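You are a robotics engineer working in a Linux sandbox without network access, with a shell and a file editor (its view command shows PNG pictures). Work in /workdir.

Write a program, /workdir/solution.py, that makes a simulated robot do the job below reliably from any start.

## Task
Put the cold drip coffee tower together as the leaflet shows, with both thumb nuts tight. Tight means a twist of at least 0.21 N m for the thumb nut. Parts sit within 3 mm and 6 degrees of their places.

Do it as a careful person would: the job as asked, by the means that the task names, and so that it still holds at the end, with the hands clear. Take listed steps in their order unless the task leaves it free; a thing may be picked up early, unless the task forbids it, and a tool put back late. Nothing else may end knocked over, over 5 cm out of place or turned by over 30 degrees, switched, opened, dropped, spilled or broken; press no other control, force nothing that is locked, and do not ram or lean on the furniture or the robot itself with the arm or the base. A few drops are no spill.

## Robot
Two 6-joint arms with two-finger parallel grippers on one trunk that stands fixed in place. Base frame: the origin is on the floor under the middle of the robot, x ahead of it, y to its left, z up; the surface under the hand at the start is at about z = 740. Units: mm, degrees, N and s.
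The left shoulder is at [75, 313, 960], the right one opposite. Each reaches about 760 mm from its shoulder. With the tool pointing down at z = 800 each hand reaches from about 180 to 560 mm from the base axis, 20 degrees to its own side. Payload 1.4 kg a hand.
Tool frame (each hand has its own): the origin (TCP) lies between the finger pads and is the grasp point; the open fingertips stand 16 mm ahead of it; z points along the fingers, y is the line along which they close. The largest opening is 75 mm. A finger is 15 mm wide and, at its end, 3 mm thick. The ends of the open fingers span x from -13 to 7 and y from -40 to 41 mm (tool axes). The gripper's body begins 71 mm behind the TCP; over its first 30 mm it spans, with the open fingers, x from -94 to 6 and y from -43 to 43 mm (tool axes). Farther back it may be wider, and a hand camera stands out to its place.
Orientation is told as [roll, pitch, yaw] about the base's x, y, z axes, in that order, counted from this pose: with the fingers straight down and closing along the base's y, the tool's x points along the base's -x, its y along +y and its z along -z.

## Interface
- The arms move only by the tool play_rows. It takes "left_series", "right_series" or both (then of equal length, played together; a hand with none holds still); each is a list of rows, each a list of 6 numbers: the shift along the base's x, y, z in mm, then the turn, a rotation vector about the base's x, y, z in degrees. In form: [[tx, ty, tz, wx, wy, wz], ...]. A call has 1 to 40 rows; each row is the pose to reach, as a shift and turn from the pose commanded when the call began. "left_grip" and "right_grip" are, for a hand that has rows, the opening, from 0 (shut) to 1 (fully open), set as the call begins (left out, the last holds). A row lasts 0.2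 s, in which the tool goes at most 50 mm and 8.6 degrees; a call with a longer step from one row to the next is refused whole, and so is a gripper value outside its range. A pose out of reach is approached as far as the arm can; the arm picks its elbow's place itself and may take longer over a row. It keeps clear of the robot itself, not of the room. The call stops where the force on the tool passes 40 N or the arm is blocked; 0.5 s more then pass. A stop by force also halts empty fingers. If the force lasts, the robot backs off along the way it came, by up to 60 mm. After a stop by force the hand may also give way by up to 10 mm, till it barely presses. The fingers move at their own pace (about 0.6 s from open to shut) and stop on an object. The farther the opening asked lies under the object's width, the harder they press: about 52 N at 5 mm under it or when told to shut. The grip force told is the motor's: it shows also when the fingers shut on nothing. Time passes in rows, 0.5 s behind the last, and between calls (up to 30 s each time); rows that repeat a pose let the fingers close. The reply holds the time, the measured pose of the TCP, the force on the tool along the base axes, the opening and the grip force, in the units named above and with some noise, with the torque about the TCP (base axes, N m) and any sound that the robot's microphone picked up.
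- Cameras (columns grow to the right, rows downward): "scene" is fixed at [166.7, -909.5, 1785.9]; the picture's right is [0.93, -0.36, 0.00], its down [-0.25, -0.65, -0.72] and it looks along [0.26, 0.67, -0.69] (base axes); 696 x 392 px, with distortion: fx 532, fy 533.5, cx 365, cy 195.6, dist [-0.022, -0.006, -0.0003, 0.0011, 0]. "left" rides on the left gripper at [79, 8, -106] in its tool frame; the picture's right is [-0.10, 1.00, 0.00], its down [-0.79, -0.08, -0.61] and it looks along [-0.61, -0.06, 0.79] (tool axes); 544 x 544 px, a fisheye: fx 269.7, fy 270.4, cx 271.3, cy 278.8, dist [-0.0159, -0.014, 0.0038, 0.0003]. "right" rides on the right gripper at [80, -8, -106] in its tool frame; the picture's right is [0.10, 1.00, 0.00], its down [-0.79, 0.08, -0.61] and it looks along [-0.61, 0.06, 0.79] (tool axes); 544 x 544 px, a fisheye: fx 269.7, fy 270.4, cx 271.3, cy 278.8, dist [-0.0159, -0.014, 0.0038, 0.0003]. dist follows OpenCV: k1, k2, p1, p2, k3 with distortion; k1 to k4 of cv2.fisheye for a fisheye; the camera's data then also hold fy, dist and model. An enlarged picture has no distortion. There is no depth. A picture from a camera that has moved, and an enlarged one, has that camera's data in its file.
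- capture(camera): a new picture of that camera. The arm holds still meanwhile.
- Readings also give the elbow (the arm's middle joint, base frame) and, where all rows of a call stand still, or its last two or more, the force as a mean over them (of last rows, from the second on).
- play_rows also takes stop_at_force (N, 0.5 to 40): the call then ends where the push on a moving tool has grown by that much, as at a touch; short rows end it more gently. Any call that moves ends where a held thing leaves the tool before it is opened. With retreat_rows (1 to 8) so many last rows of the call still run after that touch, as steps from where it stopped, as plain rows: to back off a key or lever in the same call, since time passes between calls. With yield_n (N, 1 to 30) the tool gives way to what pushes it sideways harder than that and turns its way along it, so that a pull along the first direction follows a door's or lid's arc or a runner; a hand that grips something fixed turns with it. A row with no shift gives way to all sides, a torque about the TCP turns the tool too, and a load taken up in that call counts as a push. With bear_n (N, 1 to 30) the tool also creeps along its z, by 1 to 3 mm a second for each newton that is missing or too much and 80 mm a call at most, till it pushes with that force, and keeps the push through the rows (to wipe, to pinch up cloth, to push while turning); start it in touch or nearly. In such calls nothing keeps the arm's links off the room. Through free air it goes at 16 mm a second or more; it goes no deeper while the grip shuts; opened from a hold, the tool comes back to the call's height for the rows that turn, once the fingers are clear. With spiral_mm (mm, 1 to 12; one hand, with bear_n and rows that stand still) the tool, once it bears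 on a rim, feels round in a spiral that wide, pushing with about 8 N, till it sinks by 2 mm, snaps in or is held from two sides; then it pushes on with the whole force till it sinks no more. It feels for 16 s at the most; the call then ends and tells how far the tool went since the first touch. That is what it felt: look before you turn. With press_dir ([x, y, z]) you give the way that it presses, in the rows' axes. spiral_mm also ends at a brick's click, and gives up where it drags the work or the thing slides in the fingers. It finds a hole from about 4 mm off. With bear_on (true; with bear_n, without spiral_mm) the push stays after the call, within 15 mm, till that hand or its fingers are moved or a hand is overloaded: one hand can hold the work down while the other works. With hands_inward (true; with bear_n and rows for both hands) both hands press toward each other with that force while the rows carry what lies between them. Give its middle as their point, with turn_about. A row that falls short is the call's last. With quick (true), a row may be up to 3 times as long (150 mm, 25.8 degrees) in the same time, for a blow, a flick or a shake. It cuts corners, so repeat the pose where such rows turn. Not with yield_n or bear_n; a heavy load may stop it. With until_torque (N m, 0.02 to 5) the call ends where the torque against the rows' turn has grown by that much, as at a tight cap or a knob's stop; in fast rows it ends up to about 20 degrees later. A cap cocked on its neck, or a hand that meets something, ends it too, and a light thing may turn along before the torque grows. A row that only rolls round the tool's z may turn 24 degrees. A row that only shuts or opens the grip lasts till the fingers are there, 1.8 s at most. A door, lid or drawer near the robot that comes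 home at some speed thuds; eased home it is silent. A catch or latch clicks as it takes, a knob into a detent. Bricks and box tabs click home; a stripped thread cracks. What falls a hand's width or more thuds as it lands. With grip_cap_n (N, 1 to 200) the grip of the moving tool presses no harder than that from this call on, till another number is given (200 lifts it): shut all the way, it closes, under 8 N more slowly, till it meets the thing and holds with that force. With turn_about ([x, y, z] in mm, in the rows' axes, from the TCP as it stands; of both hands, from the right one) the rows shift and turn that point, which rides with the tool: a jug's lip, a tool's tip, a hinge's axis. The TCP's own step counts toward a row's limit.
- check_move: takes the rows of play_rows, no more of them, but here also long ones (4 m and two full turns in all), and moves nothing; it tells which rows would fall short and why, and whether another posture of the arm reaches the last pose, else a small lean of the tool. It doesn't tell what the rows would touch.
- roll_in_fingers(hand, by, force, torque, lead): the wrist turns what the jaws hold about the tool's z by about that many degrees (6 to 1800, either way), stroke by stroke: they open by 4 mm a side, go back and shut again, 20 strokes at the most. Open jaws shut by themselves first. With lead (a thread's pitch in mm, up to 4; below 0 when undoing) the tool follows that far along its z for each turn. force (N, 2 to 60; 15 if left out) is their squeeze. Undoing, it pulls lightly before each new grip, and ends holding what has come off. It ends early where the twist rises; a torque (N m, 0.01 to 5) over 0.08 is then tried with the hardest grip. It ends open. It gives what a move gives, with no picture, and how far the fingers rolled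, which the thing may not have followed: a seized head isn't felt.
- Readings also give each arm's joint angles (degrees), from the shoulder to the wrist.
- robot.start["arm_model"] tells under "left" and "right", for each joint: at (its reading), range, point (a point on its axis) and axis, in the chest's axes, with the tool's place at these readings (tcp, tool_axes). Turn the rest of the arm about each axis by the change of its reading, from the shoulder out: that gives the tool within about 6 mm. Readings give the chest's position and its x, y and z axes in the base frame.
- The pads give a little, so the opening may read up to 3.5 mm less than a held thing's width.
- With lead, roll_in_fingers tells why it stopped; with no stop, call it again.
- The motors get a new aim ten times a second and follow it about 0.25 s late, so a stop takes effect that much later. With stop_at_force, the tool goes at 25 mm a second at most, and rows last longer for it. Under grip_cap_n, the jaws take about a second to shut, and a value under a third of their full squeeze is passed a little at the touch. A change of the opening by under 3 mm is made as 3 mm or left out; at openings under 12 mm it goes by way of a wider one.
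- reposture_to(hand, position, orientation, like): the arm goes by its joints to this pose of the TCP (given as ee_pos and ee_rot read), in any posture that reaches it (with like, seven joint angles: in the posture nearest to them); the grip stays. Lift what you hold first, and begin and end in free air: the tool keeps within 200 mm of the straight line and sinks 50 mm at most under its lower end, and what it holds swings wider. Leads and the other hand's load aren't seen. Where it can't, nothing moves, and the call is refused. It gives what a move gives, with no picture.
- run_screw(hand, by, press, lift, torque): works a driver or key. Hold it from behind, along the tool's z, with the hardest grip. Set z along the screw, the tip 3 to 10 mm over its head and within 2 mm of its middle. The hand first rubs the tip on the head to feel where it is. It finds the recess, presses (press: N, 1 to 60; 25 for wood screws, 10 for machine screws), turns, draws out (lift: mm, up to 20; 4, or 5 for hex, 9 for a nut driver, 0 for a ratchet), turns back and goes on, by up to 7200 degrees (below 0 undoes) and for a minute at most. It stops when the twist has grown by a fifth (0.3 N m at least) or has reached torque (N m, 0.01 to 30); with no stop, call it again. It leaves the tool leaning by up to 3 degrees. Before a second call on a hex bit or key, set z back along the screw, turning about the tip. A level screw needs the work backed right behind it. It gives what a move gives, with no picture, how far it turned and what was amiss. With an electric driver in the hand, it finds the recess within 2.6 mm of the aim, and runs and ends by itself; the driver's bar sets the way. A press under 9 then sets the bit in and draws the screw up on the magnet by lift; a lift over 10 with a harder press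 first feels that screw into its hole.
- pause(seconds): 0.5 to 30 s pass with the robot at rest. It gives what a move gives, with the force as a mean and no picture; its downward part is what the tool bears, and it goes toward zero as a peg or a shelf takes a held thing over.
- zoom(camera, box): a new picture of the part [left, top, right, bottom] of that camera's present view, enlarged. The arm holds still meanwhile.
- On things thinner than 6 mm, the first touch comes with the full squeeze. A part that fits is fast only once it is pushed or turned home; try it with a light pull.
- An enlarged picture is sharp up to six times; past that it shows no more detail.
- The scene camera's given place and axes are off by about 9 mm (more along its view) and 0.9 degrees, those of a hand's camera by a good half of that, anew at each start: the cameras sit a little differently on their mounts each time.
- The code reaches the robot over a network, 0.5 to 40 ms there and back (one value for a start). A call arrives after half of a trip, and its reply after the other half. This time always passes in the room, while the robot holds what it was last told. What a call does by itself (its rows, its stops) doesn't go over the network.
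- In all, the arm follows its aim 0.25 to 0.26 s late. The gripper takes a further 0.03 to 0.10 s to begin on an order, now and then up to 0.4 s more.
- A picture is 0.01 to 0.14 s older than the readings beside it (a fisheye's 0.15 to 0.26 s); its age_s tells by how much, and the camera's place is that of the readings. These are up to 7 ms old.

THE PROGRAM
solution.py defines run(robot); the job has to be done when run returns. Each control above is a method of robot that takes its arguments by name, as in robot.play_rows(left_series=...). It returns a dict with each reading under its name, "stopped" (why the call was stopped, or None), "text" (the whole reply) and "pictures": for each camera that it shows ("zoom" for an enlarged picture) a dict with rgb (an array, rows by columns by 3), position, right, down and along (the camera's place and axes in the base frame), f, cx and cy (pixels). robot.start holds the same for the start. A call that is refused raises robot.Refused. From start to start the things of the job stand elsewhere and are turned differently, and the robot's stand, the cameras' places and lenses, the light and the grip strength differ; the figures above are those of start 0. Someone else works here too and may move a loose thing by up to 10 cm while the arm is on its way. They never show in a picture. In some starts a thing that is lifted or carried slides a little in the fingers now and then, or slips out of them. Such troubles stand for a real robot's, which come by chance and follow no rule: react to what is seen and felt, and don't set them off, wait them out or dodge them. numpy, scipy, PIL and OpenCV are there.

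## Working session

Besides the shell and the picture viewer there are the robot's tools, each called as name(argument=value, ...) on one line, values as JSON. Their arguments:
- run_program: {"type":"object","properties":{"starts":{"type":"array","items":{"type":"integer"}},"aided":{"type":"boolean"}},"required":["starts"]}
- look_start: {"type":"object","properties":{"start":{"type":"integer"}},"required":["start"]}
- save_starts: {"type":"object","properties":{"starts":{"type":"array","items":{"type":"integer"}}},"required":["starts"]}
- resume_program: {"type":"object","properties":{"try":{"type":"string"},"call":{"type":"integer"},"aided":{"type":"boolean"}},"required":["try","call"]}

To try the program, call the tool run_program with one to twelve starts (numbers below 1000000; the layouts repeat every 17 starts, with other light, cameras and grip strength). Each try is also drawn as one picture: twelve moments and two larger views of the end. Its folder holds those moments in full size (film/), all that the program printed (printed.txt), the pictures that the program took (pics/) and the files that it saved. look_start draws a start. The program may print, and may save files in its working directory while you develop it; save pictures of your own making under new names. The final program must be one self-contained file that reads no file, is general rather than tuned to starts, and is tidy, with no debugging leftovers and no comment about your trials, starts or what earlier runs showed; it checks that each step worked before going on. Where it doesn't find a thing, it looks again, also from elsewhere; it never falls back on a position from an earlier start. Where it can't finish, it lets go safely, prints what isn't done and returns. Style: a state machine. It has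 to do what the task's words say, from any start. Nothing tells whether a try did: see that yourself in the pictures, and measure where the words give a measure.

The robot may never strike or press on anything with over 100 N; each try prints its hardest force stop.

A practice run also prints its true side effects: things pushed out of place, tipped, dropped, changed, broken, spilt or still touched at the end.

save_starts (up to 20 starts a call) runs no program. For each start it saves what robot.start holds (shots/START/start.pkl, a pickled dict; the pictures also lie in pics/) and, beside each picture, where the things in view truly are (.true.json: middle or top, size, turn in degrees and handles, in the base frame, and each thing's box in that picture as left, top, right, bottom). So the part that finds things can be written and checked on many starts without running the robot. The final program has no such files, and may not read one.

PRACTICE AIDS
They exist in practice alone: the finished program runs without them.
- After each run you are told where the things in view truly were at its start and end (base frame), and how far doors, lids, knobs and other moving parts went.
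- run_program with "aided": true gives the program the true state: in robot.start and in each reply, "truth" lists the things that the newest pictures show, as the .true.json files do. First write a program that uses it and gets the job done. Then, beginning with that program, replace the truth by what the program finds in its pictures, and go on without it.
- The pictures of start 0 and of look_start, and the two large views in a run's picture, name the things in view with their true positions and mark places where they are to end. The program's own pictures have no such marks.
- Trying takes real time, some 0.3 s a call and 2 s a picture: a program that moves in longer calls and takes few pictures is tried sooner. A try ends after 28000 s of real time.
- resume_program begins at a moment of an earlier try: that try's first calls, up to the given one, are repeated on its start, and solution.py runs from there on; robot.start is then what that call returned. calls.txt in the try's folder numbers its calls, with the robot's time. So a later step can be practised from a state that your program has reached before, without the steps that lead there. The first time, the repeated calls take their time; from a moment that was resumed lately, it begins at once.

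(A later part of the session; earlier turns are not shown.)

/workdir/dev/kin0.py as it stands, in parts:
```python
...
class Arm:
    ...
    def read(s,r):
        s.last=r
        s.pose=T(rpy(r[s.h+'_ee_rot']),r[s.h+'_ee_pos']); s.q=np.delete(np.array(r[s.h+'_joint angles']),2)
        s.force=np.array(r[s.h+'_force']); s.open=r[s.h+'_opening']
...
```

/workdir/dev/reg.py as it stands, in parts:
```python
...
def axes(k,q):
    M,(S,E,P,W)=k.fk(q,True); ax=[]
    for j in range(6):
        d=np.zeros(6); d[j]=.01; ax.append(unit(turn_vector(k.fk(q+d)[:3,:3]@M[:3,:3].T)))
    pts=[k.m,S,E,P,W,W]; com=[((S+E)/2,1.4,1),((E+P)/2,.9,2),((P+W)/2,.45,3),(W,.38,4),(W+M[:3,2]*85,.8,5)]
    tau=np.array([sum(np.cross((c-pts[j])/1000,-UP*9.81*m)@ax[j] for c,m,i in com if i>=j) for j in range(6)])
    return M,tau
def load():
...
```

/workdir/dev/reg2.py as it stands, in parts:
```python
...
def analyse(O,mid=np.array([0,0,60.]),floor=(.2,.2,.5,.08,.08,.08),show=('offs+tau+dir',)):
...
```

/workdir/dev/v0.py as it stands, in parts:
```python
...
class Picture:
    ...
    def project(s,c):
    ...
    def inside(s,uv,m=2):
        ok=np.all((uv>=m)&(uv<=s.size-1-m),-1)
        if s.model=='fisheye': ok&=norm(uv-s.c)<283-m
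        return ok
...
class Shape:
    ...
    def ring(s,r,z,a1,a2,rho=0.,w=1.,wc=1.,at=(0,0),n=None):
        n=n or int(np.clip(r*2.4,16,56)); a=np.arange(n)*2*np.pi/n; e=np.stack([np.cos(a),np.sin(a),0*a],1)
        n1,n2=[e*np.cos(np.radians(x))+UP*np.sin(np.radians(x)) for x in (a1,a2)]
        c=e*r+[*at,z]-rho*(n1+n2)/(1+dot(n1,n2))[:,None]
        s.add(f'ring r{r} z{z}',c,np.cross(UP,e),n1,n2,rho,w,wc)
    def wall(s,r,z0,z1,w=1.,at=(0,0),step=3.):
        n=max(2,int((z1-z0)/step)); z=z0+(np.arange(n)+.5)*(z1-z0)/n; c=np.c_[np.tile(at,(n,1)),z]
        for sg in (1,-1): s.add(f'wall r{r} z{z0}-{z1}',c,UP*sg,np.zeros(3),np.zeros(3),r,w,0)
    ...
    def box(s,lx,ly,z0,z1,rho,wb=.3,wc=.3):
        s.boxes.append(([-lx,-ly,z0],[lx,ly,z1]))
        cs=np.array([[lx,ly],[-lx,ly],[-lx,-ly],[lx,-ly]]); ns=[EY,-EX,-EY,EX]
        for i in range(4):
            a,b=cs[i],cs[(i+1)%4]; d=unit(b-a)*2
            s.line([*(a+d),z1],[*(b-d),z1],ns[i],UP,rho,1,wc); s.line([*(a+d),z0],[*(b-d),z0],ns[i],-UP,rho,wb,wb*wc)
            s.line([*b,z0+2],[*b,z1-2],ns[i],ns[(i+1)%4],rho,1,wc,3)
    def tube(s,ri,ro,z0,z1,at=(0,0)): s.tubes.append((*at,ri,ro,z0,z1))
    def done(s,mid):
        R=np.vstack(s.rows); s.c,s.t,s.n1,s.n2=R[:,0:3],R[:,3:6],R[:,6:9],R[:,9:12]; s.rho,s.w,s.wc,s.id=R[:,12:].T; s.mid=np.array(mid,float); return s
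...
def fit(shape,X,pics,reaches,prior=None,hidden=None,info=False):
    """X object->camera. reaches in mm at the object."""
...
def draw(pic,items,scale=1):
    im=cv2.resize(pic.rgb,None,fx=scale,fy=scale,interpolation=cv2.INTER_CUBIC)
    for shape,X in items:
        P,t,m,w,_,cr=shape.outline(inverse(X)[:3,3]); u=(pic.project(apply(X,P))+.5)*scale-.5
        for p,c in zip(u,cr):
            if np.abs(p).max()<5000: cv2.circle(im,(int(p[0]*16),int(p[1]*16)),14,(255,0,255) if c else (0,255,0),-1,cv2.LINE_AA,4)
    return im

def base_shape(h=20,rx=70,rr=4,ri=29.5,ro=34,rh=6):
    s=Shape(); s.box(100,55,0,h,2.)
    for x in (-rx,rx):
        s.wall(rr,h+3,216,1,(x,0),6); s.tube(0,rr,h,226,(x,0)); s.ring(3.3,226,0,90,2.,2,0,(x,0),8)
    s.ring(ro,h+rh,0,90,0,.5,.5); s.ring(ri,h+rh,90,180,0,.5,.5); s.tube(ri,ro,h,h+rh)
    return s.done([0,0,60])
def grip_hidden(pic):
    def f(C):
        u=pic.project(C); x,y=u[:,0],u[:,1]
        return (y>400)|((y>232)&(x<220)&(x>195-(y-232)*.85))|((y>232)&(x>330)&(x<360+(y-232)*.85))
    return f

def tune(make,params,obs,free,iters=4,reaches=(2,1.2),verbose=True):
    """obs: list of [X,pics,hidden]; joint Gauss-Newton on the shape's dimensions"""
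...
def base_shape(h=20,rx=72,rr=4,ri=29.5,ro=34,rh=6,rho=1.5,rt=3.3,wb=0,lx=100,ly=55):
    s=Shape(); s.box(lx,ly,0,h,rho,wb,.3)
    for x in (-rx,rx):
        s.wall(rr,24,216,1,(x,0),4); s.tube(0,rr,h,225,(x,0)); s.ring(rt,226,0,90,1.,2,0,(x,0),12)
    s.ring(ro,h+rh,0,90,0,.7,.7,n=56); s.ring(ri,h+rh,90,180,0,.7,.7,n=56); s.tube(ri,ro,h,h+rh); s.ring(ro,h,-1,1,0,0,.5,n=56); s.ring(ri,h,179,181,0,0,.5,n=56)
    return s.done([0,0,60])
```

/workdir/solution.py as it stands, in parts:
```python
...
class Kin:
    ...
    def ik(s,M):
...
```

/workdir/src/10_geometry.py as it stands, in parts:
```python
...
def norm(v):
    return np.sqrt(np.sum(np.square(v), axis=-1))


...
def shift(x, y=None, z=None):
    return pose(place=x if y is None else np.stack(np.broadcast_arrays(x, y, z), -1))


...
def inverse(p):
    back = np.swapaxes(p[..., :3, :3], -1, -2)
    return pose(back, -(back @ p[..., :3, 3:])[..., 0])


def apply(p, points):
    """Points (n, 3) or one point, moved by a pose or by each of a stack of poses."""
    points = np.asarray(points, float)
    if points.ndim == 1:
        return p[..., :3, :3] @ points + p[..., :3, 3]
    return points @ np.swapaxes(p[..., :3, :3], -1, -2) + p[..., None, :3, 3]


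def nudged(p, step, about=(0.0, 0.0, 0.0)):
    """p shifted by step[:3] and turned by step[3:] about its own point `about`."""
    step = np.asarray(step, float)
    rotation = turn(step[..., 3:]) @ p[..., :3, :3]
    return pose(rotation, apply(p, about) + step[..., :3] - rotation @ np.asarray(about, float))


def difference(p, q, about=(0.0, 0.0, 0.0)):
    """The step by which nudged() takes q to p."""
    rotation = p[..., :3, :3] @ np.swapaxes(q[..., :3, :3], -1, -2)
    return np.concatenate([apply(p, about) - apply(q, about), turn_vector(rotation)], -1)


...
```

```bash
cd /workdir; cat > dev/t.py <<'EOF'
exec(open('dev/v0.py').read())
import sys; sys.path.insert(0,'dev'); import kin0
O,ST=pickle.load(open('dev/obs6.pkl','rb'))
for key,L in ST.items():
    print(key)
    for g in range(0,len(L),16):
        S=L[g:g+16]
        # true tool pose in world assuming told mount, base at truth
        T=[s['Xb']@inverse(s['X'])@inverse(s['mount']) for s in S]
        Rw=S[0]['pose'][:3,:3]@T[0][:3,:3].T
        for s,t in zip(S,T):
            # displacement of the base's middle as seen from the tool, mapped to the world
            b=lambda P:apply(inverse(P),apply(S[0]['Xb'],[0,0,150.]))
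            f=lambda P,P0:-(S[0]['pose'][:3,:3]@(b(P)-b(P0)))
            print(s['dith'],'cmd',f(s['cmd'],S[0]['cmd']),'read',f(s['pose'],S[0]['cmd']),'true',f(t,T[0]),'true-read',f(t,T[0])-f(s['pose'],S[0]['pose']),round(s['q'],2))
        break
EOF
python3 dev/t.py
```

```text
('006_start13', 'left')
0 cmd [-0. -0. -0.] read [-0.21  0.23  1.02] true [-0. -0. -0.] true-read [0. 0. 0.] 0.72
0 cmd [1. 0. 0.] read [ 0.97 -0.96  1.77] true [ 2.24 -0.32  1.08] true-read [1.05 0.86 0.34] 0.72
0 cmd [-0. -0. -0.] read [1.7  0.03 2.36] true [1.9  0.3  1.38] true-read [-0.01  0.5   0.04] 0.71
0 cmd [-0.  1.  0.] read [-0.27  2.18 -2.01] true [-0.17  1.76 -3.38] true-read [-0.12 -0.19 -0.35] 0.72
0 cmd [-0.  2.  0.] read [-0.5   2.65 -3.16] true [-0.55  2.11 -4.73] true-read [-0.25 -0.31 -0.55] 0.72
0 cmd [-0.  1.  0.] read [ 0.01  1.83 -1.01] true [ 0.03  1.42 -1.94] true-read [-0.19 -0.19  0.09] 0.71
0 cmd [-0.  1. -2.] read [-0.49  2.23 -4.95] true [ 0.17  1.64 -6.33] true-read [ 0.45 -0.37 -0.35] 0.72
0 cmd [ 0.    1.01 -6.  ] read [-1.29  2.52 -9.66] true [ 1.1   0.24 -9.01] true-read [ 2.18 -2.05  1.68] 0.56
1 cmd [-0. -0. -0.] read [ 0.81 -0.64  0.37] true [ 1.44  1.56 -0.63] true-read [0.42 2.42 0.03] 0.71
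1 cmd [1. 0. 0.] read [ 1.49 -0.82  1.46] true [2.64 0.59 1.42] true-read [0.94 1.65 0.98] 0.72
1 cmd [-0. -0. -0.] read [-0.71 -0.2   0.06] true [-0.5  -0.18 -1.31] true-read [-0.01  0.25 -0.35] 0.71
1 cmd [-0.  1.  0.] read [0.08 0.64 2.86] true [0.9  1.24 1.96] true-read [0.61 0.83 0.12] 0.71
1 cmd [-0.  2.  0.] read [-1.02  0.86 -2.48] true [-0.01  1.55 -3.84] true-read [ 0.79  0.92 -0.33] 0.72
1 cmd [-0.  1.  0.] read [-0.65  0.88  0.77] true [-0.91  0.41 -0.56] true-read [-0.47 -0.24 -0.3 ] 0.71
1 cmd [-0.  1. -2.] read [-0.34  0.5  -2.77] true [ 0.02  0.38 -3.96] true-read [ 0.15  0.11 -0.17] 0.72
1 cmd [ 0.    1.01 -6.  ] read [ 0.38  1.58 -6.62] true [ 1.65  1.83 -7.9 ] true-read [ 1.06  0.48 -0.25] 0.71
('006_start13', 'right')
0 cmd [-0. -0. -0.] read [ 0.57 -0.67  0.72] true [-0. -0. -0.] true-read [0. 0. 0.] 0.75
0 cmd [1.   0.   0.01] read [ 1.87 -0.18  0.18] true [ 1.07  0.31 -0.5 ] true-read [-0.23 -0.17  0.04] 0.75
0 cmd [-0. -0. -0.] read [ 1.27 -0.3  -0.46] true [ 0.52  0.08 -1.22] true-read [-0.18 -0.29 -0.04] 0.76
0 cmd [-0.  1. -0.] read [ 0.67 -0.2  -0.76] true [ 0.19 -0.01 -1.5 ] true-read [ 0.09 -0.48 -0.02] 0.75
0 cmd [-0.01  2.   -0.01] read [ 0.07  0.49 -0.37] true [-0.18  0.   -1.3 ] true-read [ 0.31 -1.16 -0.21] 0.75
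0 cmd [-0.  1. -0.] read [ 0.48 -0.51 -0.67] true [-0.17 -0.11 -1.56] true-read [-0.08 -0.27 -0.17] 0.75
0 cmd [ 0.01  0.99 -2.  ] read [ 0.63 -0.21 -1.77] true [-0.2   0.12 -2.55] true-read [-0.26 -0.34 -0.06] 0.75
0 cmd [ 0.04  0.97 -6.  ] read [ 0.87 -0.42 -6.94] true [ 0.01  0.02 -7.77] true-read [-0.29 -0.23 -0.11] 0.76
1 cmd [-0. -0. -0.] read [-0.27  0.23 -0.07] true [-0.74  0.33 -0.6 ] true-read [ 0.1  -0.57  0.19] 0.74
1 cmd [1.   0.   0.01] read [ 0.98  0.2  -0.94] true [ 0.19  1.   -1.63] true-read [-0.21  0.14  0.03] 0.75
1 cmd [-0. -0. -0.] read [-0.11  0.5  -0.32] true [-0.42 -0.09 -1.41] true-read [ 0.26 -1.26 -0.37] 0.75
1 cmd [-0.  1. -0.] read [-1.1   0.46 -2.51] true [-1.46  0.46 -3.67] true-read [ 0.21 -0.67 -0.44] 0.75
1 cmd [-0.01  2.   -0.01] read [ 1.23  2.21 -0.71] true [ 0.66  2.52 -1.44] true-read [ 0.01 -0.36 -0.01] 0.75
1 cmd [-0.  1. -0.] read [-0.42  0.88 -1.29] true [-1.19  1.29 -2.37] true-read [-0.21 -0.26 -0.35] 0.75
1 cmd [ 0.01  0.99 -2.  ] read [ 0.34  0.9  -1.41] true [-0.29  1.16 -2.34] true-read [-0.05 -0.41 -0.21] 0.75
1 cmd [ 0.04  0.97 -6.  ] read [-0.39  1.67 -6.32] true [-1.26  1.87 -7.02] true-read [-0.31 -0.47  0.02] 0.76
('006_start9', 'left')
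0 cmd [-0. -0. -0.] read [0.91 0.04 0.68] true [-0. -0. -0.] true-read [0. 0. 0.] 0.68
0 cmd [1. 0. 0.] read [0.91 0.04 0.68] true [ 0.07 -0.08 -0.04] true-read [ 0.07 -0.08 -0.04] 0.68
0 cmd [-0. -0. -0.] read [0.91 0.04 0.68] true [ 0.06 -0.08 -0.04] true-read [ 0.06 -0.08 -0.04] 0.68
0 cmd [-0.  1.  0.] read [ 1.19  0.82 -0.4 ] true [-1.14  0.45 -0.11] true-read [-1.42 -0.34  0.97] 0.66
0 cmd [-0.  2.  0.] read [ 0.46  2.18 -1.67] true [-1.55  0.88 -1.44] true-read [-1.11 -1.26  0.91] 0.68
0 cmd [-0.  1.  0.] read [ 0.13  1.16 -0.54] true [-1.65  1.48 -0.53] true-read [-0.87  0.36  0.69] 0.66
0 cmd [-0.  1. -2.] read [0.9  1.24 0.1 ] true [-1.15  1.55  0.39] true-read [-1.14  0.36  0.97] 0.66
0 cmd [ 0.    1.01 -6.  ] read [-0.38  1.55 -5.13] true [-1.64  0.64 -5.34] true-read [-0.35 -0.87  0.47] 0.69
1 cmd [-0. -0. -0.] read [ 0.45 -0.02 -0.02] true [-0.49  0.24 -0.79] true-read [-0.02  0.29 -0.09] 0.68
1 cmd [1. 0. 0.] read [ 1.43  0.45 -1.23] true [-2.5   0.39 -2.66] true-read [-3.03 -0.02 -0.76] 0.54
1 cmd [-0. -0. -0.] read [0.78 0.61 0.8 ] true [-0.88  1.71  0.88] true-read [-0.75  1.14  0.75] 0.66
1 cmd [-0.  1.  0.] read [0.53 1.96 3.07] true [-5.88  5.2   3.7 ] true-read [-5.5   3.28  1.32] 0.45
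1 cmd [-0.  2.  0.] read [ 0.52  3.24 -1.78] true [-2.12  2.76 -1.1 ] true-read [-1.73 -0.45  1.36] 0.66
1 cmd [-0.  1.  0.] read [1.9  2.44 1.62] true [-2.52  2.21  0.65] true-read [-3.51 -0.19 -0.3 ] 0.55
1 cmd [-0.  1. -2.] read [ 1.7   1.93 -2.33] true [-0.1   0.5  -2.57] true-read [-0.89 -1.4   0.44] 0.68
1 cmd [ 0.    1.01 -6.  ] read [-0.01  1.56 -8.81] true [-0.21 -0.44 -2.07] true-read [ 0.72 -1.96  7.41] 0.56
('006_start9', 'right')
0 cmd [-0. -0. -0.] read [-1.27 -1.16 -1.92] true [-0. -0. -0.] true-read [0. 0. 0.] 0.68
0 cmd [ 1.  0. -0.] read [ 1.   -1.35 -1.22] true [ 1.71 -3.33  1.12] true-read [-0.56 -3.14  0.43] 0.69
0 cmd [-0. -0. -0.] read [-0.3  -1.21 -1.16] true [ 1.19 -0.21  0.59] true-read [ 0.23 -0.16 -0.16] 0.68
0 cmd [-0.  1. -0.] read [ 0.27 -0.3  -0.79] true [ 2.37 -0.55  0.88] true-read [ 0.83 -1.41 -0.26] 0.67
0 cmd [-0.    2.   -0.01] read [1.42 1.64 0.46] true [3.31 1.82 2.16] true-read [ 0.62 -0.98 -0.22] 0.67
0 cmd [-0.  1. -0.] read [ 0.04  0.99 -0.6 ] true [0.87 2.75 1.21] true-read [-0.44  0.6  -0.11] 0.67
0 cmd [-0.    0.99 -2.  ] read [-0.15  1.18 -1.49] true [1.21 2.63 0.48] true-read [0.09 0.29 0.05] 0.68
0 cmd [-0.01  0.98 -6.  ] read [-0.36  0.4  -6.05] true [-5.25 -7.17  2.09] true-read [-6.16 -8.73  6.22] 0.6
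1 cmd [-0. -0. -0.] read [-0.73  0.44 -0.67] true [-0.02  2.07  1.11] true-read [-0.55  0.46 -0.14] 0.67
1 cmd [ 1.  0. -0.] read [1.2  0.61 1.48] true [2.73 1.05 3.2 ] true-read [ 0.26 -0.72 -0.2 ] 0.67
1 cmd [-0. -0. -0.] read [-0.49  0.66  0.5 ] true [0.58 2.54 2.22] true-read [-0.19  0.71 -0.2 ] 0.67
1 cmd [-0.  1. -0.] read [-0.03  0.65  1.06] true [ 0.48 -0.7   3.53] true-read [-0.76 -2.52  0.54] 0.68
1 cmd [-0.    2.   -0.01] read [-0.54  1.72 -0.22] true [0.86 1.61 1.61] true-read [ 0.13 -1.27 -0.1 ] 0.67
1 cmd [-0.  1. -0.] read [ 0.17 -0.07  0.3 ] true [ 1.98 -0.09  2.09] true-read [ 0.54 -1.19 -0.13] 0.67
1 cmd [-0.    0.99 -2.  ] read [-0.62  1.11 -1.4 ] true [1.3  1.3  0.43] true-read [ 0.66 -0.98 -0.09] 0.68
1 cmd [-0.01  0.98 -6.  ] read [ 0.41  0.64 -5.38] true [-0.44 -4.21 -1.17] true-read [-2.12 -6.02  2.3 ] 0.66
```

```bash
cd /workdir; cat > dev/t2.py <<'EOF'
exec(open('dev/v0.py').read())
BS=base_shape(22,72,4,29,34.5,7,3.2,3.3,0)
D=pickle.load(open('runs/006_start13/log.pkl','rb'))
E=[e for e in D['log'] if e['tag']=='pose' and e['hand']=='left']
rows=[]
for e in (E[1],E[4]):
    ps=[Picture(p) for p in e['pics']]; hid=grip_hidden(ps[0])
    X,q,inf=fit(BS,e['X'],ps,(3,2,1.2,1),hidden=hid)
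    print([ (p.f,p.c,p.size) for p in ps])
    rows.append(np.hstack([draw(p,[(BS,X)])[::-1,::-1] for p in ps[1:]]))
Image.fromarray(np.vstack(rows)).save('dev/m.png')
EOF
python3 dev/t2.py
```

```text
[(array([269.7, 270.4]), array([271.3, 278.8]), array([544, 544])), (array([1077.5, 1077.5]), array([494.6, 538.7]), array([544, 544])), (array([2029.4, 2029.4]), array([308.6, 121.2]), array([544, 544])), (array([2029.4, 2029.4]), array([778. , -75.7]), array([544, 544]))]
[(array([269.7, 270.4]), array([271.3, 278.8]), array([544, 544])), (array([1054.8, 1054.8]), array([527.1, 862.7]), array([544, 544])), (array([2029.4, 2029.4]), array([410.8, 696.9]), array([544, 544])), (array([2029.4, 2029.4]), array([805.2, 592.2]), array([544, 544]))]
```

View /workdir/dev/m.png

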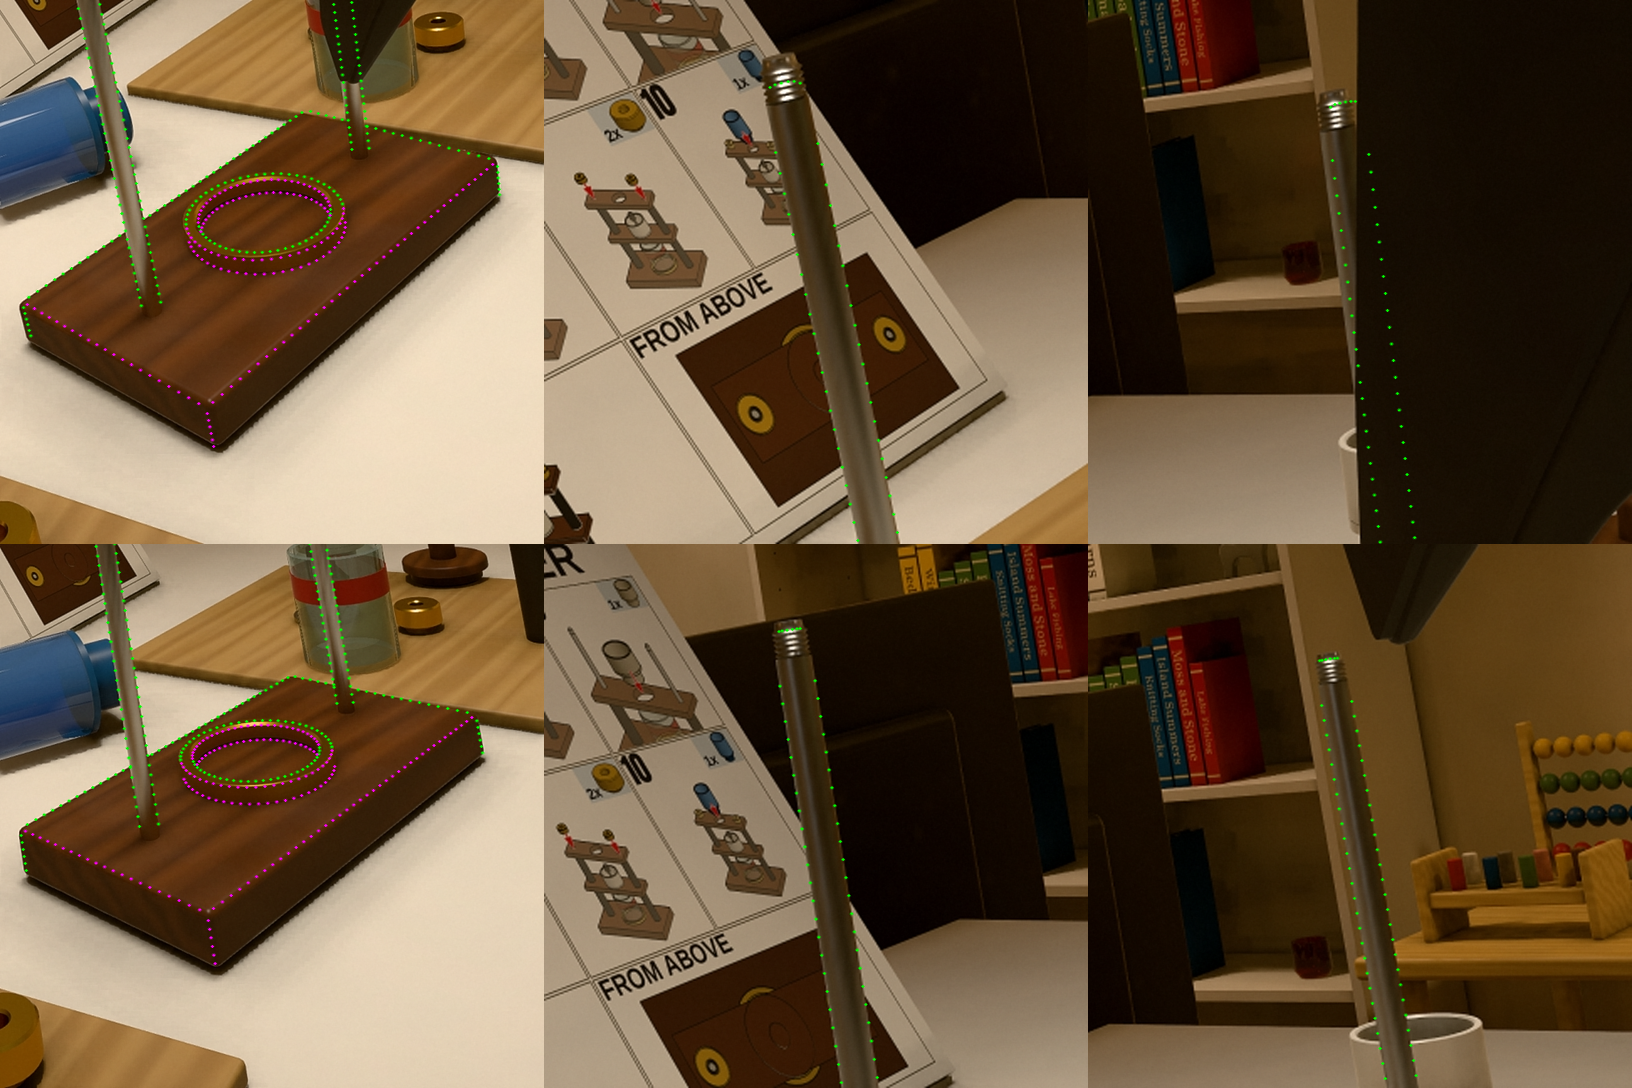

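```bash
cd /workdir; cat > dev/a6.py <<'EOF'
exec(open('dev/reg2.py').read().rsplit('if __name__',1)[0])
P=dict(h=22,rx=72,rr=4,ri=29,ro=34.5,rh=7,rho=3.2,rt=3.3,wb=0,lx=100,ly=55)
BS=base_shape(**P)
rng=np.random.default_rng(0); obs=[]; meta=[]
for run in ['006_start13','006_start9']:
    D=pickle.load(open(f'runs/{run}/log.pkl','rb')); Xb=D['Xb']
    for e in D['log']:
        if e['tag']!='pose': continue
        ps=[Picture(p) for p in e['pics']]
        for p in ps: p.c=p.c-.5
        p=ps[0]; hid=grip_hidden(p)
        R=[fit(BS,nudged(e['X'],rng.normal(0,1,6)*[0,0,3,.8,.8,.3]*(i>0),[0,0,22]),ps,(8,5,3,2,1.2,1),hidden=hid) for i in range(5)]
        X,q,inf=max(R,key=lambda r:r[1]); Xf=fit(BS,X,[p],(3,2,2),hidden=hid)[0]
        obs.append([X,ps,hid]); meta.append((run,e,Xb,difference(Xf,X,BS.mid),[r[1] for r in R]))
        for p in ps: p._l={}
print('fish-zoom',np.median([m[3] for m in meta],0),np.std([m[3] for m in meta],0))
Q=np.array([m[4] for m in meta]); print('best',Q.max(1).mean(),'share of starts at best',(Q>Q.max(1,keepdims=True)-.01).mean(0))
P=tune(base_shape,P,obs[::3],['h','rx','rr','ri','ro','rh','rho','rt','ly'],iters=8)
BS=base_shape(**P); O={}
for (X,ps,hid),(run,e,Xb,_,_) in zip(obs,meta):
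    X,q,inf=max([fit(BS,nudged(X,rng.normal(0,1,6)*[0,0,2,.4,.4,.2]*(i>0),[0,0,22]),ps,(3,2,1.2,1),hidden=hid) for i in range(3)],key=lambda r:r[1])
    for p in ps: p._l={}
    k=kin0.Kin(e['hand']); qq=k.ik(e['pose']); M,tau=axes(k,qq)
    O.setdefault((run,e['hand']),[]).append(dict(X=X,H=inf['H'],q=qq,tau=tau,mount=inverse(M)@ps[0].told,dir=np.sign(e['qcmd']-e['q0']),err=e['qcmd']-qq,Xb=Xb,k=k,qual=q))
pickle.dump(O,open('dev/obs6.pkl','wb'))
analyse(O)
EOF
time python3 dev/a6.py
```

```text
fish-zoom [-0.26 -0.63  0.78  0.04 -0.01 -0.02] [0.45 0.98 1.82 0.26 0.27 0.11]
best 0.6994060944896613 share of starts at best [0.94 0.86 0.89 0.85 0.92]
0.697 {'h': 21.73, 'rx': 72.19, 'rr': 3.99, 'ri': 29.01, 'ro': 34.59, 'rh': 7.05, 'rho': 2.78, 'rt': 3.3, 'wb': 0, 'lx': 100, 'ly': 54.95}
0.708 {'h': 21.51, 'rx': 72.39, 'rr': 4.01, 'ri': 29.02, 'ro': 34.9, 'rh': 7.18, 'rho': 2.2, 'rt': 3.29, 'wb': 0, 'lx': 100, 'ly': 54.81}
start13 left offs               [1.92 1.36 2.94 0.39 0.29 0.1 ]
start13 left offs+tau           [1.63 1.67 3.11 0.43 0.27 0.1 ]
start13 left offs+dir           [1.22 1.35 3.35 0.46 0.24 0.12]
start13 left offs+tau+dir       [1.1  1.37 3.03 0.4  0.2  0.13]
[ 6.89  1.61 -4.15 -1.27 -0.63 -0.   -4.17  2.37  0.96]
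[[-0.76  1.33 -1.28  3.74  0.23 -1.45]
 [-0.   -0.02  0.07  0.11 -0.14 -0.  ]
 [-0.12 -0.01  0.03 -0.01 -0.01 -0.06]]
start13 left offs+tau+dir+sign  [0.83 0.95 3.29 0.38 0.25 0.13]
start13 left offs+tau+dir+gain  [0.75 1.13 3.6  0.38 0.2  0.13]
start13 right offs               [1.11 0.75 1.61 0.38 0.31 0.1 ]
start13 right offs+tau           [1.12 0.62 1.69 0.38 0.32 0.11]
start13 right offs+dir           [0.57 0.65 1.55 0.37 0.28 0.1 ]
start13 right offs+tau+dir       [0.35 0.51 1.63 0.31 0.26 0.1 ]
[ 2.28  4.8  -4.42  0.96 -0.08 -0.16 10.15  5.26  0.48]
[[ 0.2   0.95 -2.9  -1.07 -0.17  0.6 ]
 [ 0.   -0.01  0.3  -0.19  0.   -0.  ]
 [-0.13  0.07  0.08  0.04 -0.05  0.01]]
start13 right offs+tau+dir+sign  [0.33 0.61 1.56 0.28 0.26 0.08]
start13 right offs+tau+dir+gain  [0.38 0.52 1.5  0.31 0.24 0.13]
start9 left offs               [0.97 0.49 1.01 0.13 0.26 0.18]
start9 left offs+tau           [0.62 0.45 0.99 0.17 0.25 0.16]
start9 left offs+dir           [0.52 0.37 0.97 0.16 0.23 0.14]
start9 left offs+tau+dir       [0.45 0.39 0.88 0.16 0.23 0.15]
[ 4.75 -3.63 -2.4  -0.11 -0.12  0.11 -9.74  5.4   1.27]
[[-1.13  0.86 -0.33  4.2  -0.26  0.31]
 [-0.    0.    0.01 -0.04  0.14 -0.  ]
 [-0.17  0.01  0.01 -0.03 -0.05  0.06]]
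start9 left offs+tau+dir+sign  [0.45 0.44 0.83 0.13 0.22 0.14]
start9 left offs+tau+dir+gain  [0.45 0.39 1.09 0.15 0.24 0.16]
start9 right offs               [0.8  1.2  1.59 0.17 0.26 0.14]
start9 right offs+tau           [0.93 1.05 1.45 0.13 0.27 0.13]
start9 right offs+dir           [0.55 0.87 1.61 0.16 0.23 0.17]
start9 right offs+tau+dir       [0.54 0.85 1.67 0.16 0.2  0.12]
[ 5.41  4.78  0.98  0.43 -0.12 -0.23 -2.29 -1.04 -0.33]
[[-0.82 -0.41 -0.45  0.9  -1.37 -1.5 ]
 [ 0.    0.04  0.11  0.1   0.45 -0.  ]
 [-0.1  -0.02  0.03  0.02  0.01 -0.07]]
start9 right offs+tau+dir+sign  [0.48 0.72 2.05 0.14 0.2  0.11]
start9 right offs+tau+dir+gain  [0.54 0.81 1.58 0.16 0.18 0.13]
real	0m31.683s
user	0m29.890s
sys	0m1.867s
```

```bash
cd /workdir; cat > dev/t2.py <<'EOF'
exec(open('dev/v0.py').read())
import sys; sys.path.insert(0,'dev'); import kin0
BS=base_shape(21.5,72.39,4,29,34.9,7.18,2.2,3.3,0,100,54.8)
D=pickle.load(open('runs/006_start13/log.pkl','rb')); O=pickle.load(open('dev/obs6.pkl','rb'))
E=[e for e in D['log'] if e['tag']=='pose' and e['hand']=='left']; O=O[('006_start13','left')]
print([round(o['qual'],2) for o in O]); print([int(norm(o['X'][:3,3])) for o in O])
rows=[]
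for i in (1,8,15):
    e=E[i]; X=O[i]['X']
    ps=[Picture(p) for p in e['pics']]
    for p in ps: p.c=p.c-.5
    ims=[]
    for P,r in (([72,0,222],45),([-72,0,222],45),([72,0,24],25),([-72,0,24],25),([0,0,26],65)):
        C=apply(X,P); p=[p for p in sorted(ps,key=lambda p:-p.f[0]) if p.inside(p.project(C))][0]
        p.rgb=(255*(p.rgb/255.)**.8).astype(np.uint8)
        im=draw(p,[(BS,X)],4); u=p.project(C)*4
        ims.append(cv2.resize(cv2.getRectSubPix(im,(r*8,r*8),tuple(u)),(320,320),interpolation=cv2.INTER_AREA)[::-1,::-1])
    rows.append(np.hstack(ims))
Image.fromarray(np.vstack(rows)).save('dev/m.png')
EOF
python3 dev/t2.py
```

```text
[np.float64(0.71), np.float64(0.66), np.float64(0.7), np.float64(0.76), np.float64(0.73), np.float64(0.71), np.float64(0.67), np.float64(0.69), np.float64(0.73), np.float64(0.71), np.float64(0.73), np.float64(0.73), np.float64(0.69), np.float64(0.68), np.float64(0.66), np.float64(0.66), np.float64(0.68), np.float64(0.67), np.float64(0.67), np.float64(0.7), np.float64(0.67), np.float64(0.71)]
[404, 512, 560, 500, 563, 522, 534, 518, 445, 536, 437, 539, 528, 549, 453, 454, 403, 548, 500, 448, 412, 589]
```

View /workdir/dev/m.png

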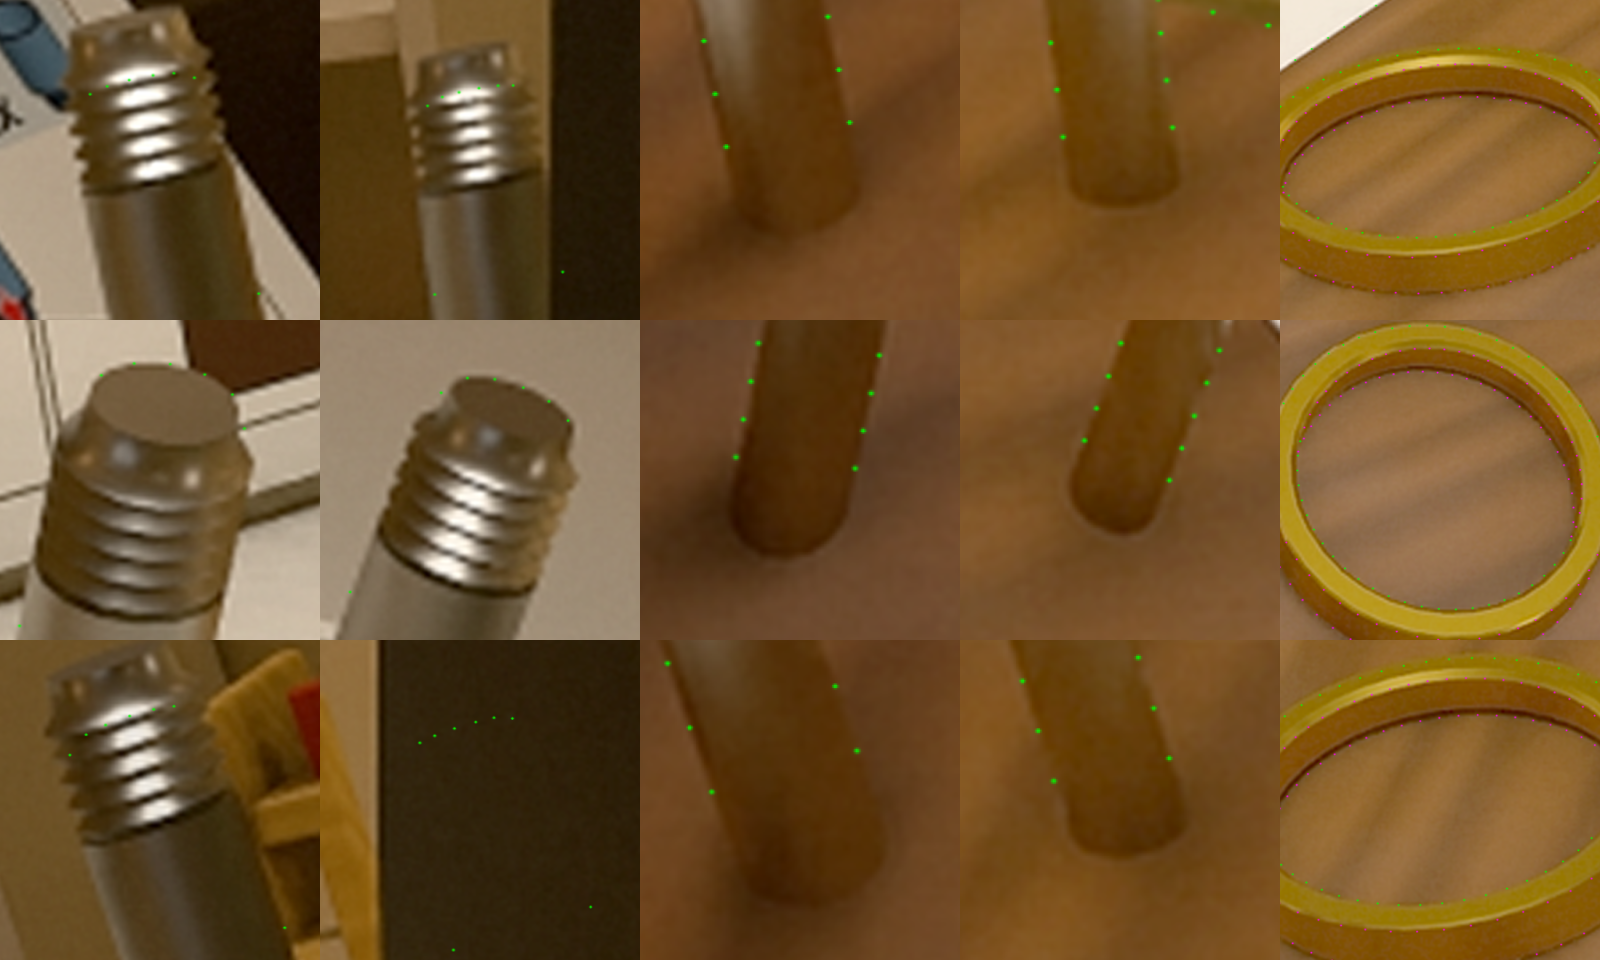

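```bash
cd /workdir; cat > dev/a6.py <<'EOF'
exec(open('dev/reg2.py').read().rsplit('if __name__',1)[0])
def base_shape(h=20,rx=72,rr=4,ri=29.5,ro=34,rh=6,rho=1.5,rt=3.3,zt=217,lx=100,ly=55,rr2=.5):
    s=Shape(); s.box(lx,ly,0,h,rho,0,.3)
    for x in (-rx,rx):
        s.wall(rr,24,216,1,(x,0),4); s.tube(0,rr,h,223,(x,0)); s.tube(0,rt,h,226,(x,0)); s.ring(rt,226,0,90,.2,2,1,(x,0),16); s.ring(rr,zt,-1,1,0,0,2,(x,0),16)
    s.ring(ro,h+rh,0,90,rr2,.7,.3,n=56); s.ring(ri,h+rh,90,180,rr2,.7,.3,n=56); s.tube(ri,ro,h,h+rh); s.ring(ro,h,-1,1,0,0,.5,n=56); s.ring(ri,h,179,181,0,0,.5,n=56)
    return s.done([0,0,60])
O0=pickle.load(open('dev/obs6.pkl','rb'))
rng=np.random.default_rng(0); obs=[]; meta=[]
for run in ['006_start13','006_start9']:
    D=pickle.load(open(f'runs/{run}/log.pkl','rb')); Xb=D['Xb']; cnt={'left':0,'right':0}
    for e in D['log']:
        if e['tag']!='pose': continue
        ps=[Picture(p) for p in e['pics']]
        for p in ps: p.c=p.c-.5
        obs.append([O0[(run,e['hand'])][cnt[e['hand']]]['X'],ps,grip_hidden(ps[0])]); cnt[e['hand']]+=1; meta.append((run,e,Xb))
P=dict(h=20,rx=72,rr=4,ri=29,ro=34.5,rh=7,rho=2,rt=3,zt=217,lx=100,ly=55,rr2=.8)
def refit(P,sub,h0):
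    BS=base_shape(**P); qs=[]
    for o in sub:
        X,q,inf=max([fit(BS,nudged(o[0]@shift(0,0,h0-P['h']),rng.normal(0,1,6)*[0,0,2,.4,.4,.2]*(i>0),[0,0,22]),o[1],(4,2,1.2,1),hidden=o[2]) for i in range(3)],key=lambda r:r[1]); qs.append((X,q,inf))
        for p in o[1]: p._l={}
    return qs
for h in (17,18,19,20,21,22): print(h,np.mean([r[1] for r in refit({**P,'h':h},obs[::4],21.5)]))
for o,r in zip(obs,refit(P,obs,21.5)): o[0]=r[0]
P=tune(base_shape,P,obs[::3],['h','rx','rr','ri','ro','rh','rho','rt','ly','zt','rr2'],iters=10)
O={}
for (X,q,inf),o,(run,e,Xb) in zip(refit(P,obs,P['h']),obs,meta):
    k=kin0.Kin(e['hand']); qq=k.ik(e['pose']); M,tau=axes(k,qq)
    O.setdefault((run,e['hand']),[]).append(dict(X=X,H=inf['H'],q=qq,tau=tau,mount=inverse(M)@o[1][0].told,dir=np.sign(e['qcmd']-e['q0']),err=e['qcmd']-qq,Xb=Xb,k=k,qual=q))
pickle.dump(O,open('dev/obs7.pkl','wb'))
analyse(O)
EOF
time python3 dev/a6.py | grep -v -e '+sign' -e '+gain' -e 'offs+tau  ' -e 'offs+dir'
```

```text
17 0.6505478453460666
18 0.6520934695791079
19 0.6677195874252251
20 0.676062795480158
21 0.6726432674033093
22 0.6676490216980266
0.663 {'h': 20.09, 'rx': 72.19, 'rr': 4.0, 'ri': 29.15, 'ro': 34.59, 'rh': 7.17, 'rho': 1.79, 'rt': 2.98, 'zt': 217.1, 'lx': 100, 'ly': 54.85, 'rr2': 0.68}
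0.727 {'h': 21.51, 'rx': 72.11, 'rr': 3.99, 'ri': 28.79, 'ro': 35.45, 'rh': 7.4, 'rho': 2.61, 'rt': 3.02, 'zt': 217.91, 'lx': 100, 'ly': 54.78, 'rr2': 1.11}
start13 left offs               [1.33 0.87 0.88 0.25 0.27 0.19]
start13 left offs+tau+dir       [0.75 0.79 0.83 0.22 0.22 0.16]
[ 8.41  1.68 -4.04 -1.37 -0.7   0.02 -8.24  5.85  1.04]
[[-0.8   0.69  0.35  3.61  0.09 -1.44]
 [-0.   -0.01 -0.09  0.22  0.05 -0.  ]
 [-0.13 -0.01 -0.01 -0.01 -0.03 -0.1 ]]
start13 right offs               [0.82 0.36 0.85 0.16 0.15 0.11]
start13 right offs+tau+dir       [0.42 0.34 0.34 0.11 0.07 0.09]
[ 1.91  3.85 -5.18  0.89  0.01 -0.14  6.78  3.17  0.58]
[[ 0.21  0.29 -1.16 -1.29 -0.2   0.54]
 [ 0.    0.02  0.11  0.06  0.17 -0.  ]
 [-0.12  0.01  0.03  0.03 -0.03  0.  ]]
start9 left offs               [0.94 0.43 0.92 0.15 0.17 0.22]
start9 left offs+tau+dir       [0.5  0.41 0.7  0.1  0.1  0.16]
[  4.29  -2.93  -2.38  -0.06   0.02   0.08 -11.4    6.66   1.22]
[[-1.11  0.45  0.16  4.22 -0.26  0.24]
 [-0.    0.03 -0.04  0.07  0.15 -0.  ]
 [-0.16  0.01  0.02 -0.02 -0.05  0.  ]]
start9 right offs               [0.81 0.38 0.72 0.18 0.21 0.1 ]
start9 right offs+tau+dir       [0.31 0.29 0.4  0.14 0.11 0.07]
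[ 5.27  3.43  1.61  0.36 -0.19 -0.19 -1.75 -0.87 -0.19]
[[-0.64 -0.15 -0.71  0.87 -1.28 -1.6 ]
 [ 0.    0.05  0.12  0.19  0.51 -0.  ]
 [-0.13 -0.02  0.01  0.02 -0.01 -0.03]]
real	0m34.208s
user	0m32.623s
sys	0m1.766s
```

```bash
cd /workdir
cat > dev/t2.py <<'EOF'
exec(open('dev/v0.py').read())
ims=[]
for s in (15,3,0,16):
    st=pickle.load(open(f'shots/{s}/start.pkl','rb')); p=Picture(st['pictures']['scene']); im=(255*(p.rgb/255.)**.6).astype(np.uint8)
    for x,z,c in ((150,740,(255,0,0)),(200,740,(0,0,255)),(150,890,(0,255,0)),(100,890,(255,255,0)),(780,740,(255,0,255))):
        for y in range(-700,701,25):
            C=apply(inverse(p.told),[x,y,z]); u=p.project(C)
            if C[2]>50 and np.abs(u).max()<2000: cv2.circle(im,(int(u[0]),int(u[1])),1,c,-1)
    ims.append(im)
Image.fromarray(np.vstack([np.hstack(ims[:2]),np.hstack(ims[2:])])).save('dev/m.png')
EOF
python3 dev/t2.py
```

```text
(no output)
```

View /workdir/dev/m.png

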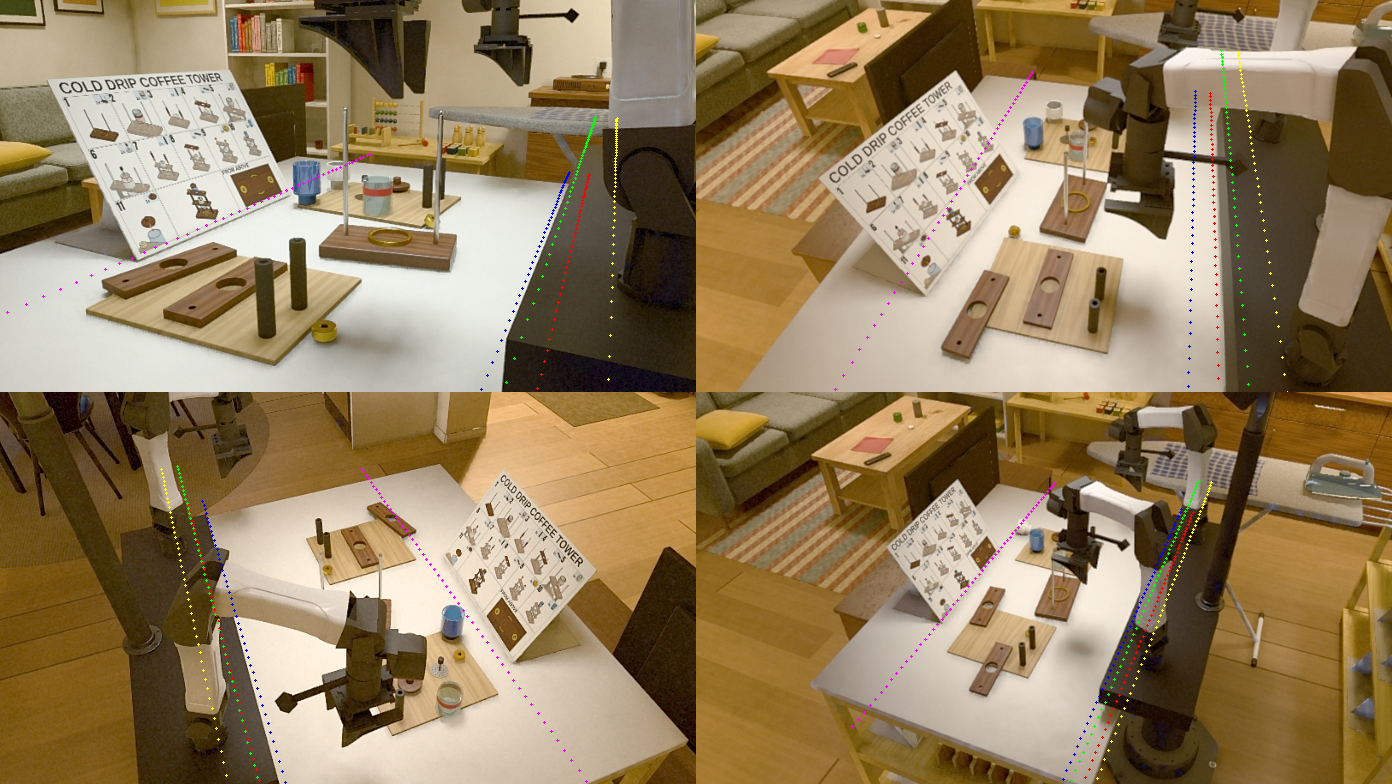

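```bash
cd /workdir; ls runs/006_start13; ls runs/006_start13/pics | head -8; ls runs/006_start13/pics | wc -l; cat runs/006_start13/pics/$(ls runs/006_start13/pics | sed -n 5p) | head -c 600; echo; head -c 700 runs/006_start13/calls.txt; du -sh runs/*; df -h . | tail -1
```

```text
calls.txt
film
film.png
log.pkl
pics
printed.txt
solution.py
000_left.json
000_left.png
000_right.json
000_right.png
000_scene.json
000_scene.png
004_left.json
004_left.png
898
{"position": [353.6, -753.5, 1472.8], "right": [0.9755, -0.2198, 0.0], "down": [-0.1503, -0.667, -0.7298], "along": [0.1604, 0.7119, -0.6837], "f": 436.8, "cx": 365.0, "cy": 195.6, "fy": 438.1, "dist": [-0.022, -0.006, -0.0003, 0.0011, 0], "model": "radial", "age_s": 0.021}
1 2.8 s play_rows
2 8.1 s play_rows
3 8.1 s capture
4 8.1 s zoom
5 8.1 s zoom
6 14.2 s play_rows
7 14.2 s capture
8 15.3 s pause
9 15.3 s capture
10 15.5 s zoom
11 15.5 s zoom
12 15.5 s zoom
13 18.6 s play_rows
14 18.6 s capture
15 19.8 s pause
16 19.8 s capture
17 20.0 s zoom
18 20.0 s zoom
19 20.0 s zoom
20 25.7 s play_rows
21 25.7 s capture
22 26.8 s pause
23 26.8 s capture
24 27.0 s zoom
25 27.0 s zoom
26 27.0 s zoom
27 28.8 s play_rows
28 28.8 s capture
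29 29.9 s pause
30 29.9 s capture
31 30.1 s zoom
32 30.1 s zoom
33 30.1 s zoom
34 33.2 s play_rows
35 34.4 s pause
36 34.4 s capture
37 34.5 s zoom
38 34.5 s zoom
39 34.6 s zoom
40 38.1 s play_rows
41 39.2 s pause
42 39.2 s capture
43 398.0M	runs/002_start0
29M	runs/003_start13
93M	runs/004_start13
88M	runs/004_start30
89M	runs/004_start4
198M	runs/005_start13
543M	runs/006_start13
547M	runs/006_start9
/dev/vda        252G  3.0G   79G   4% /
```

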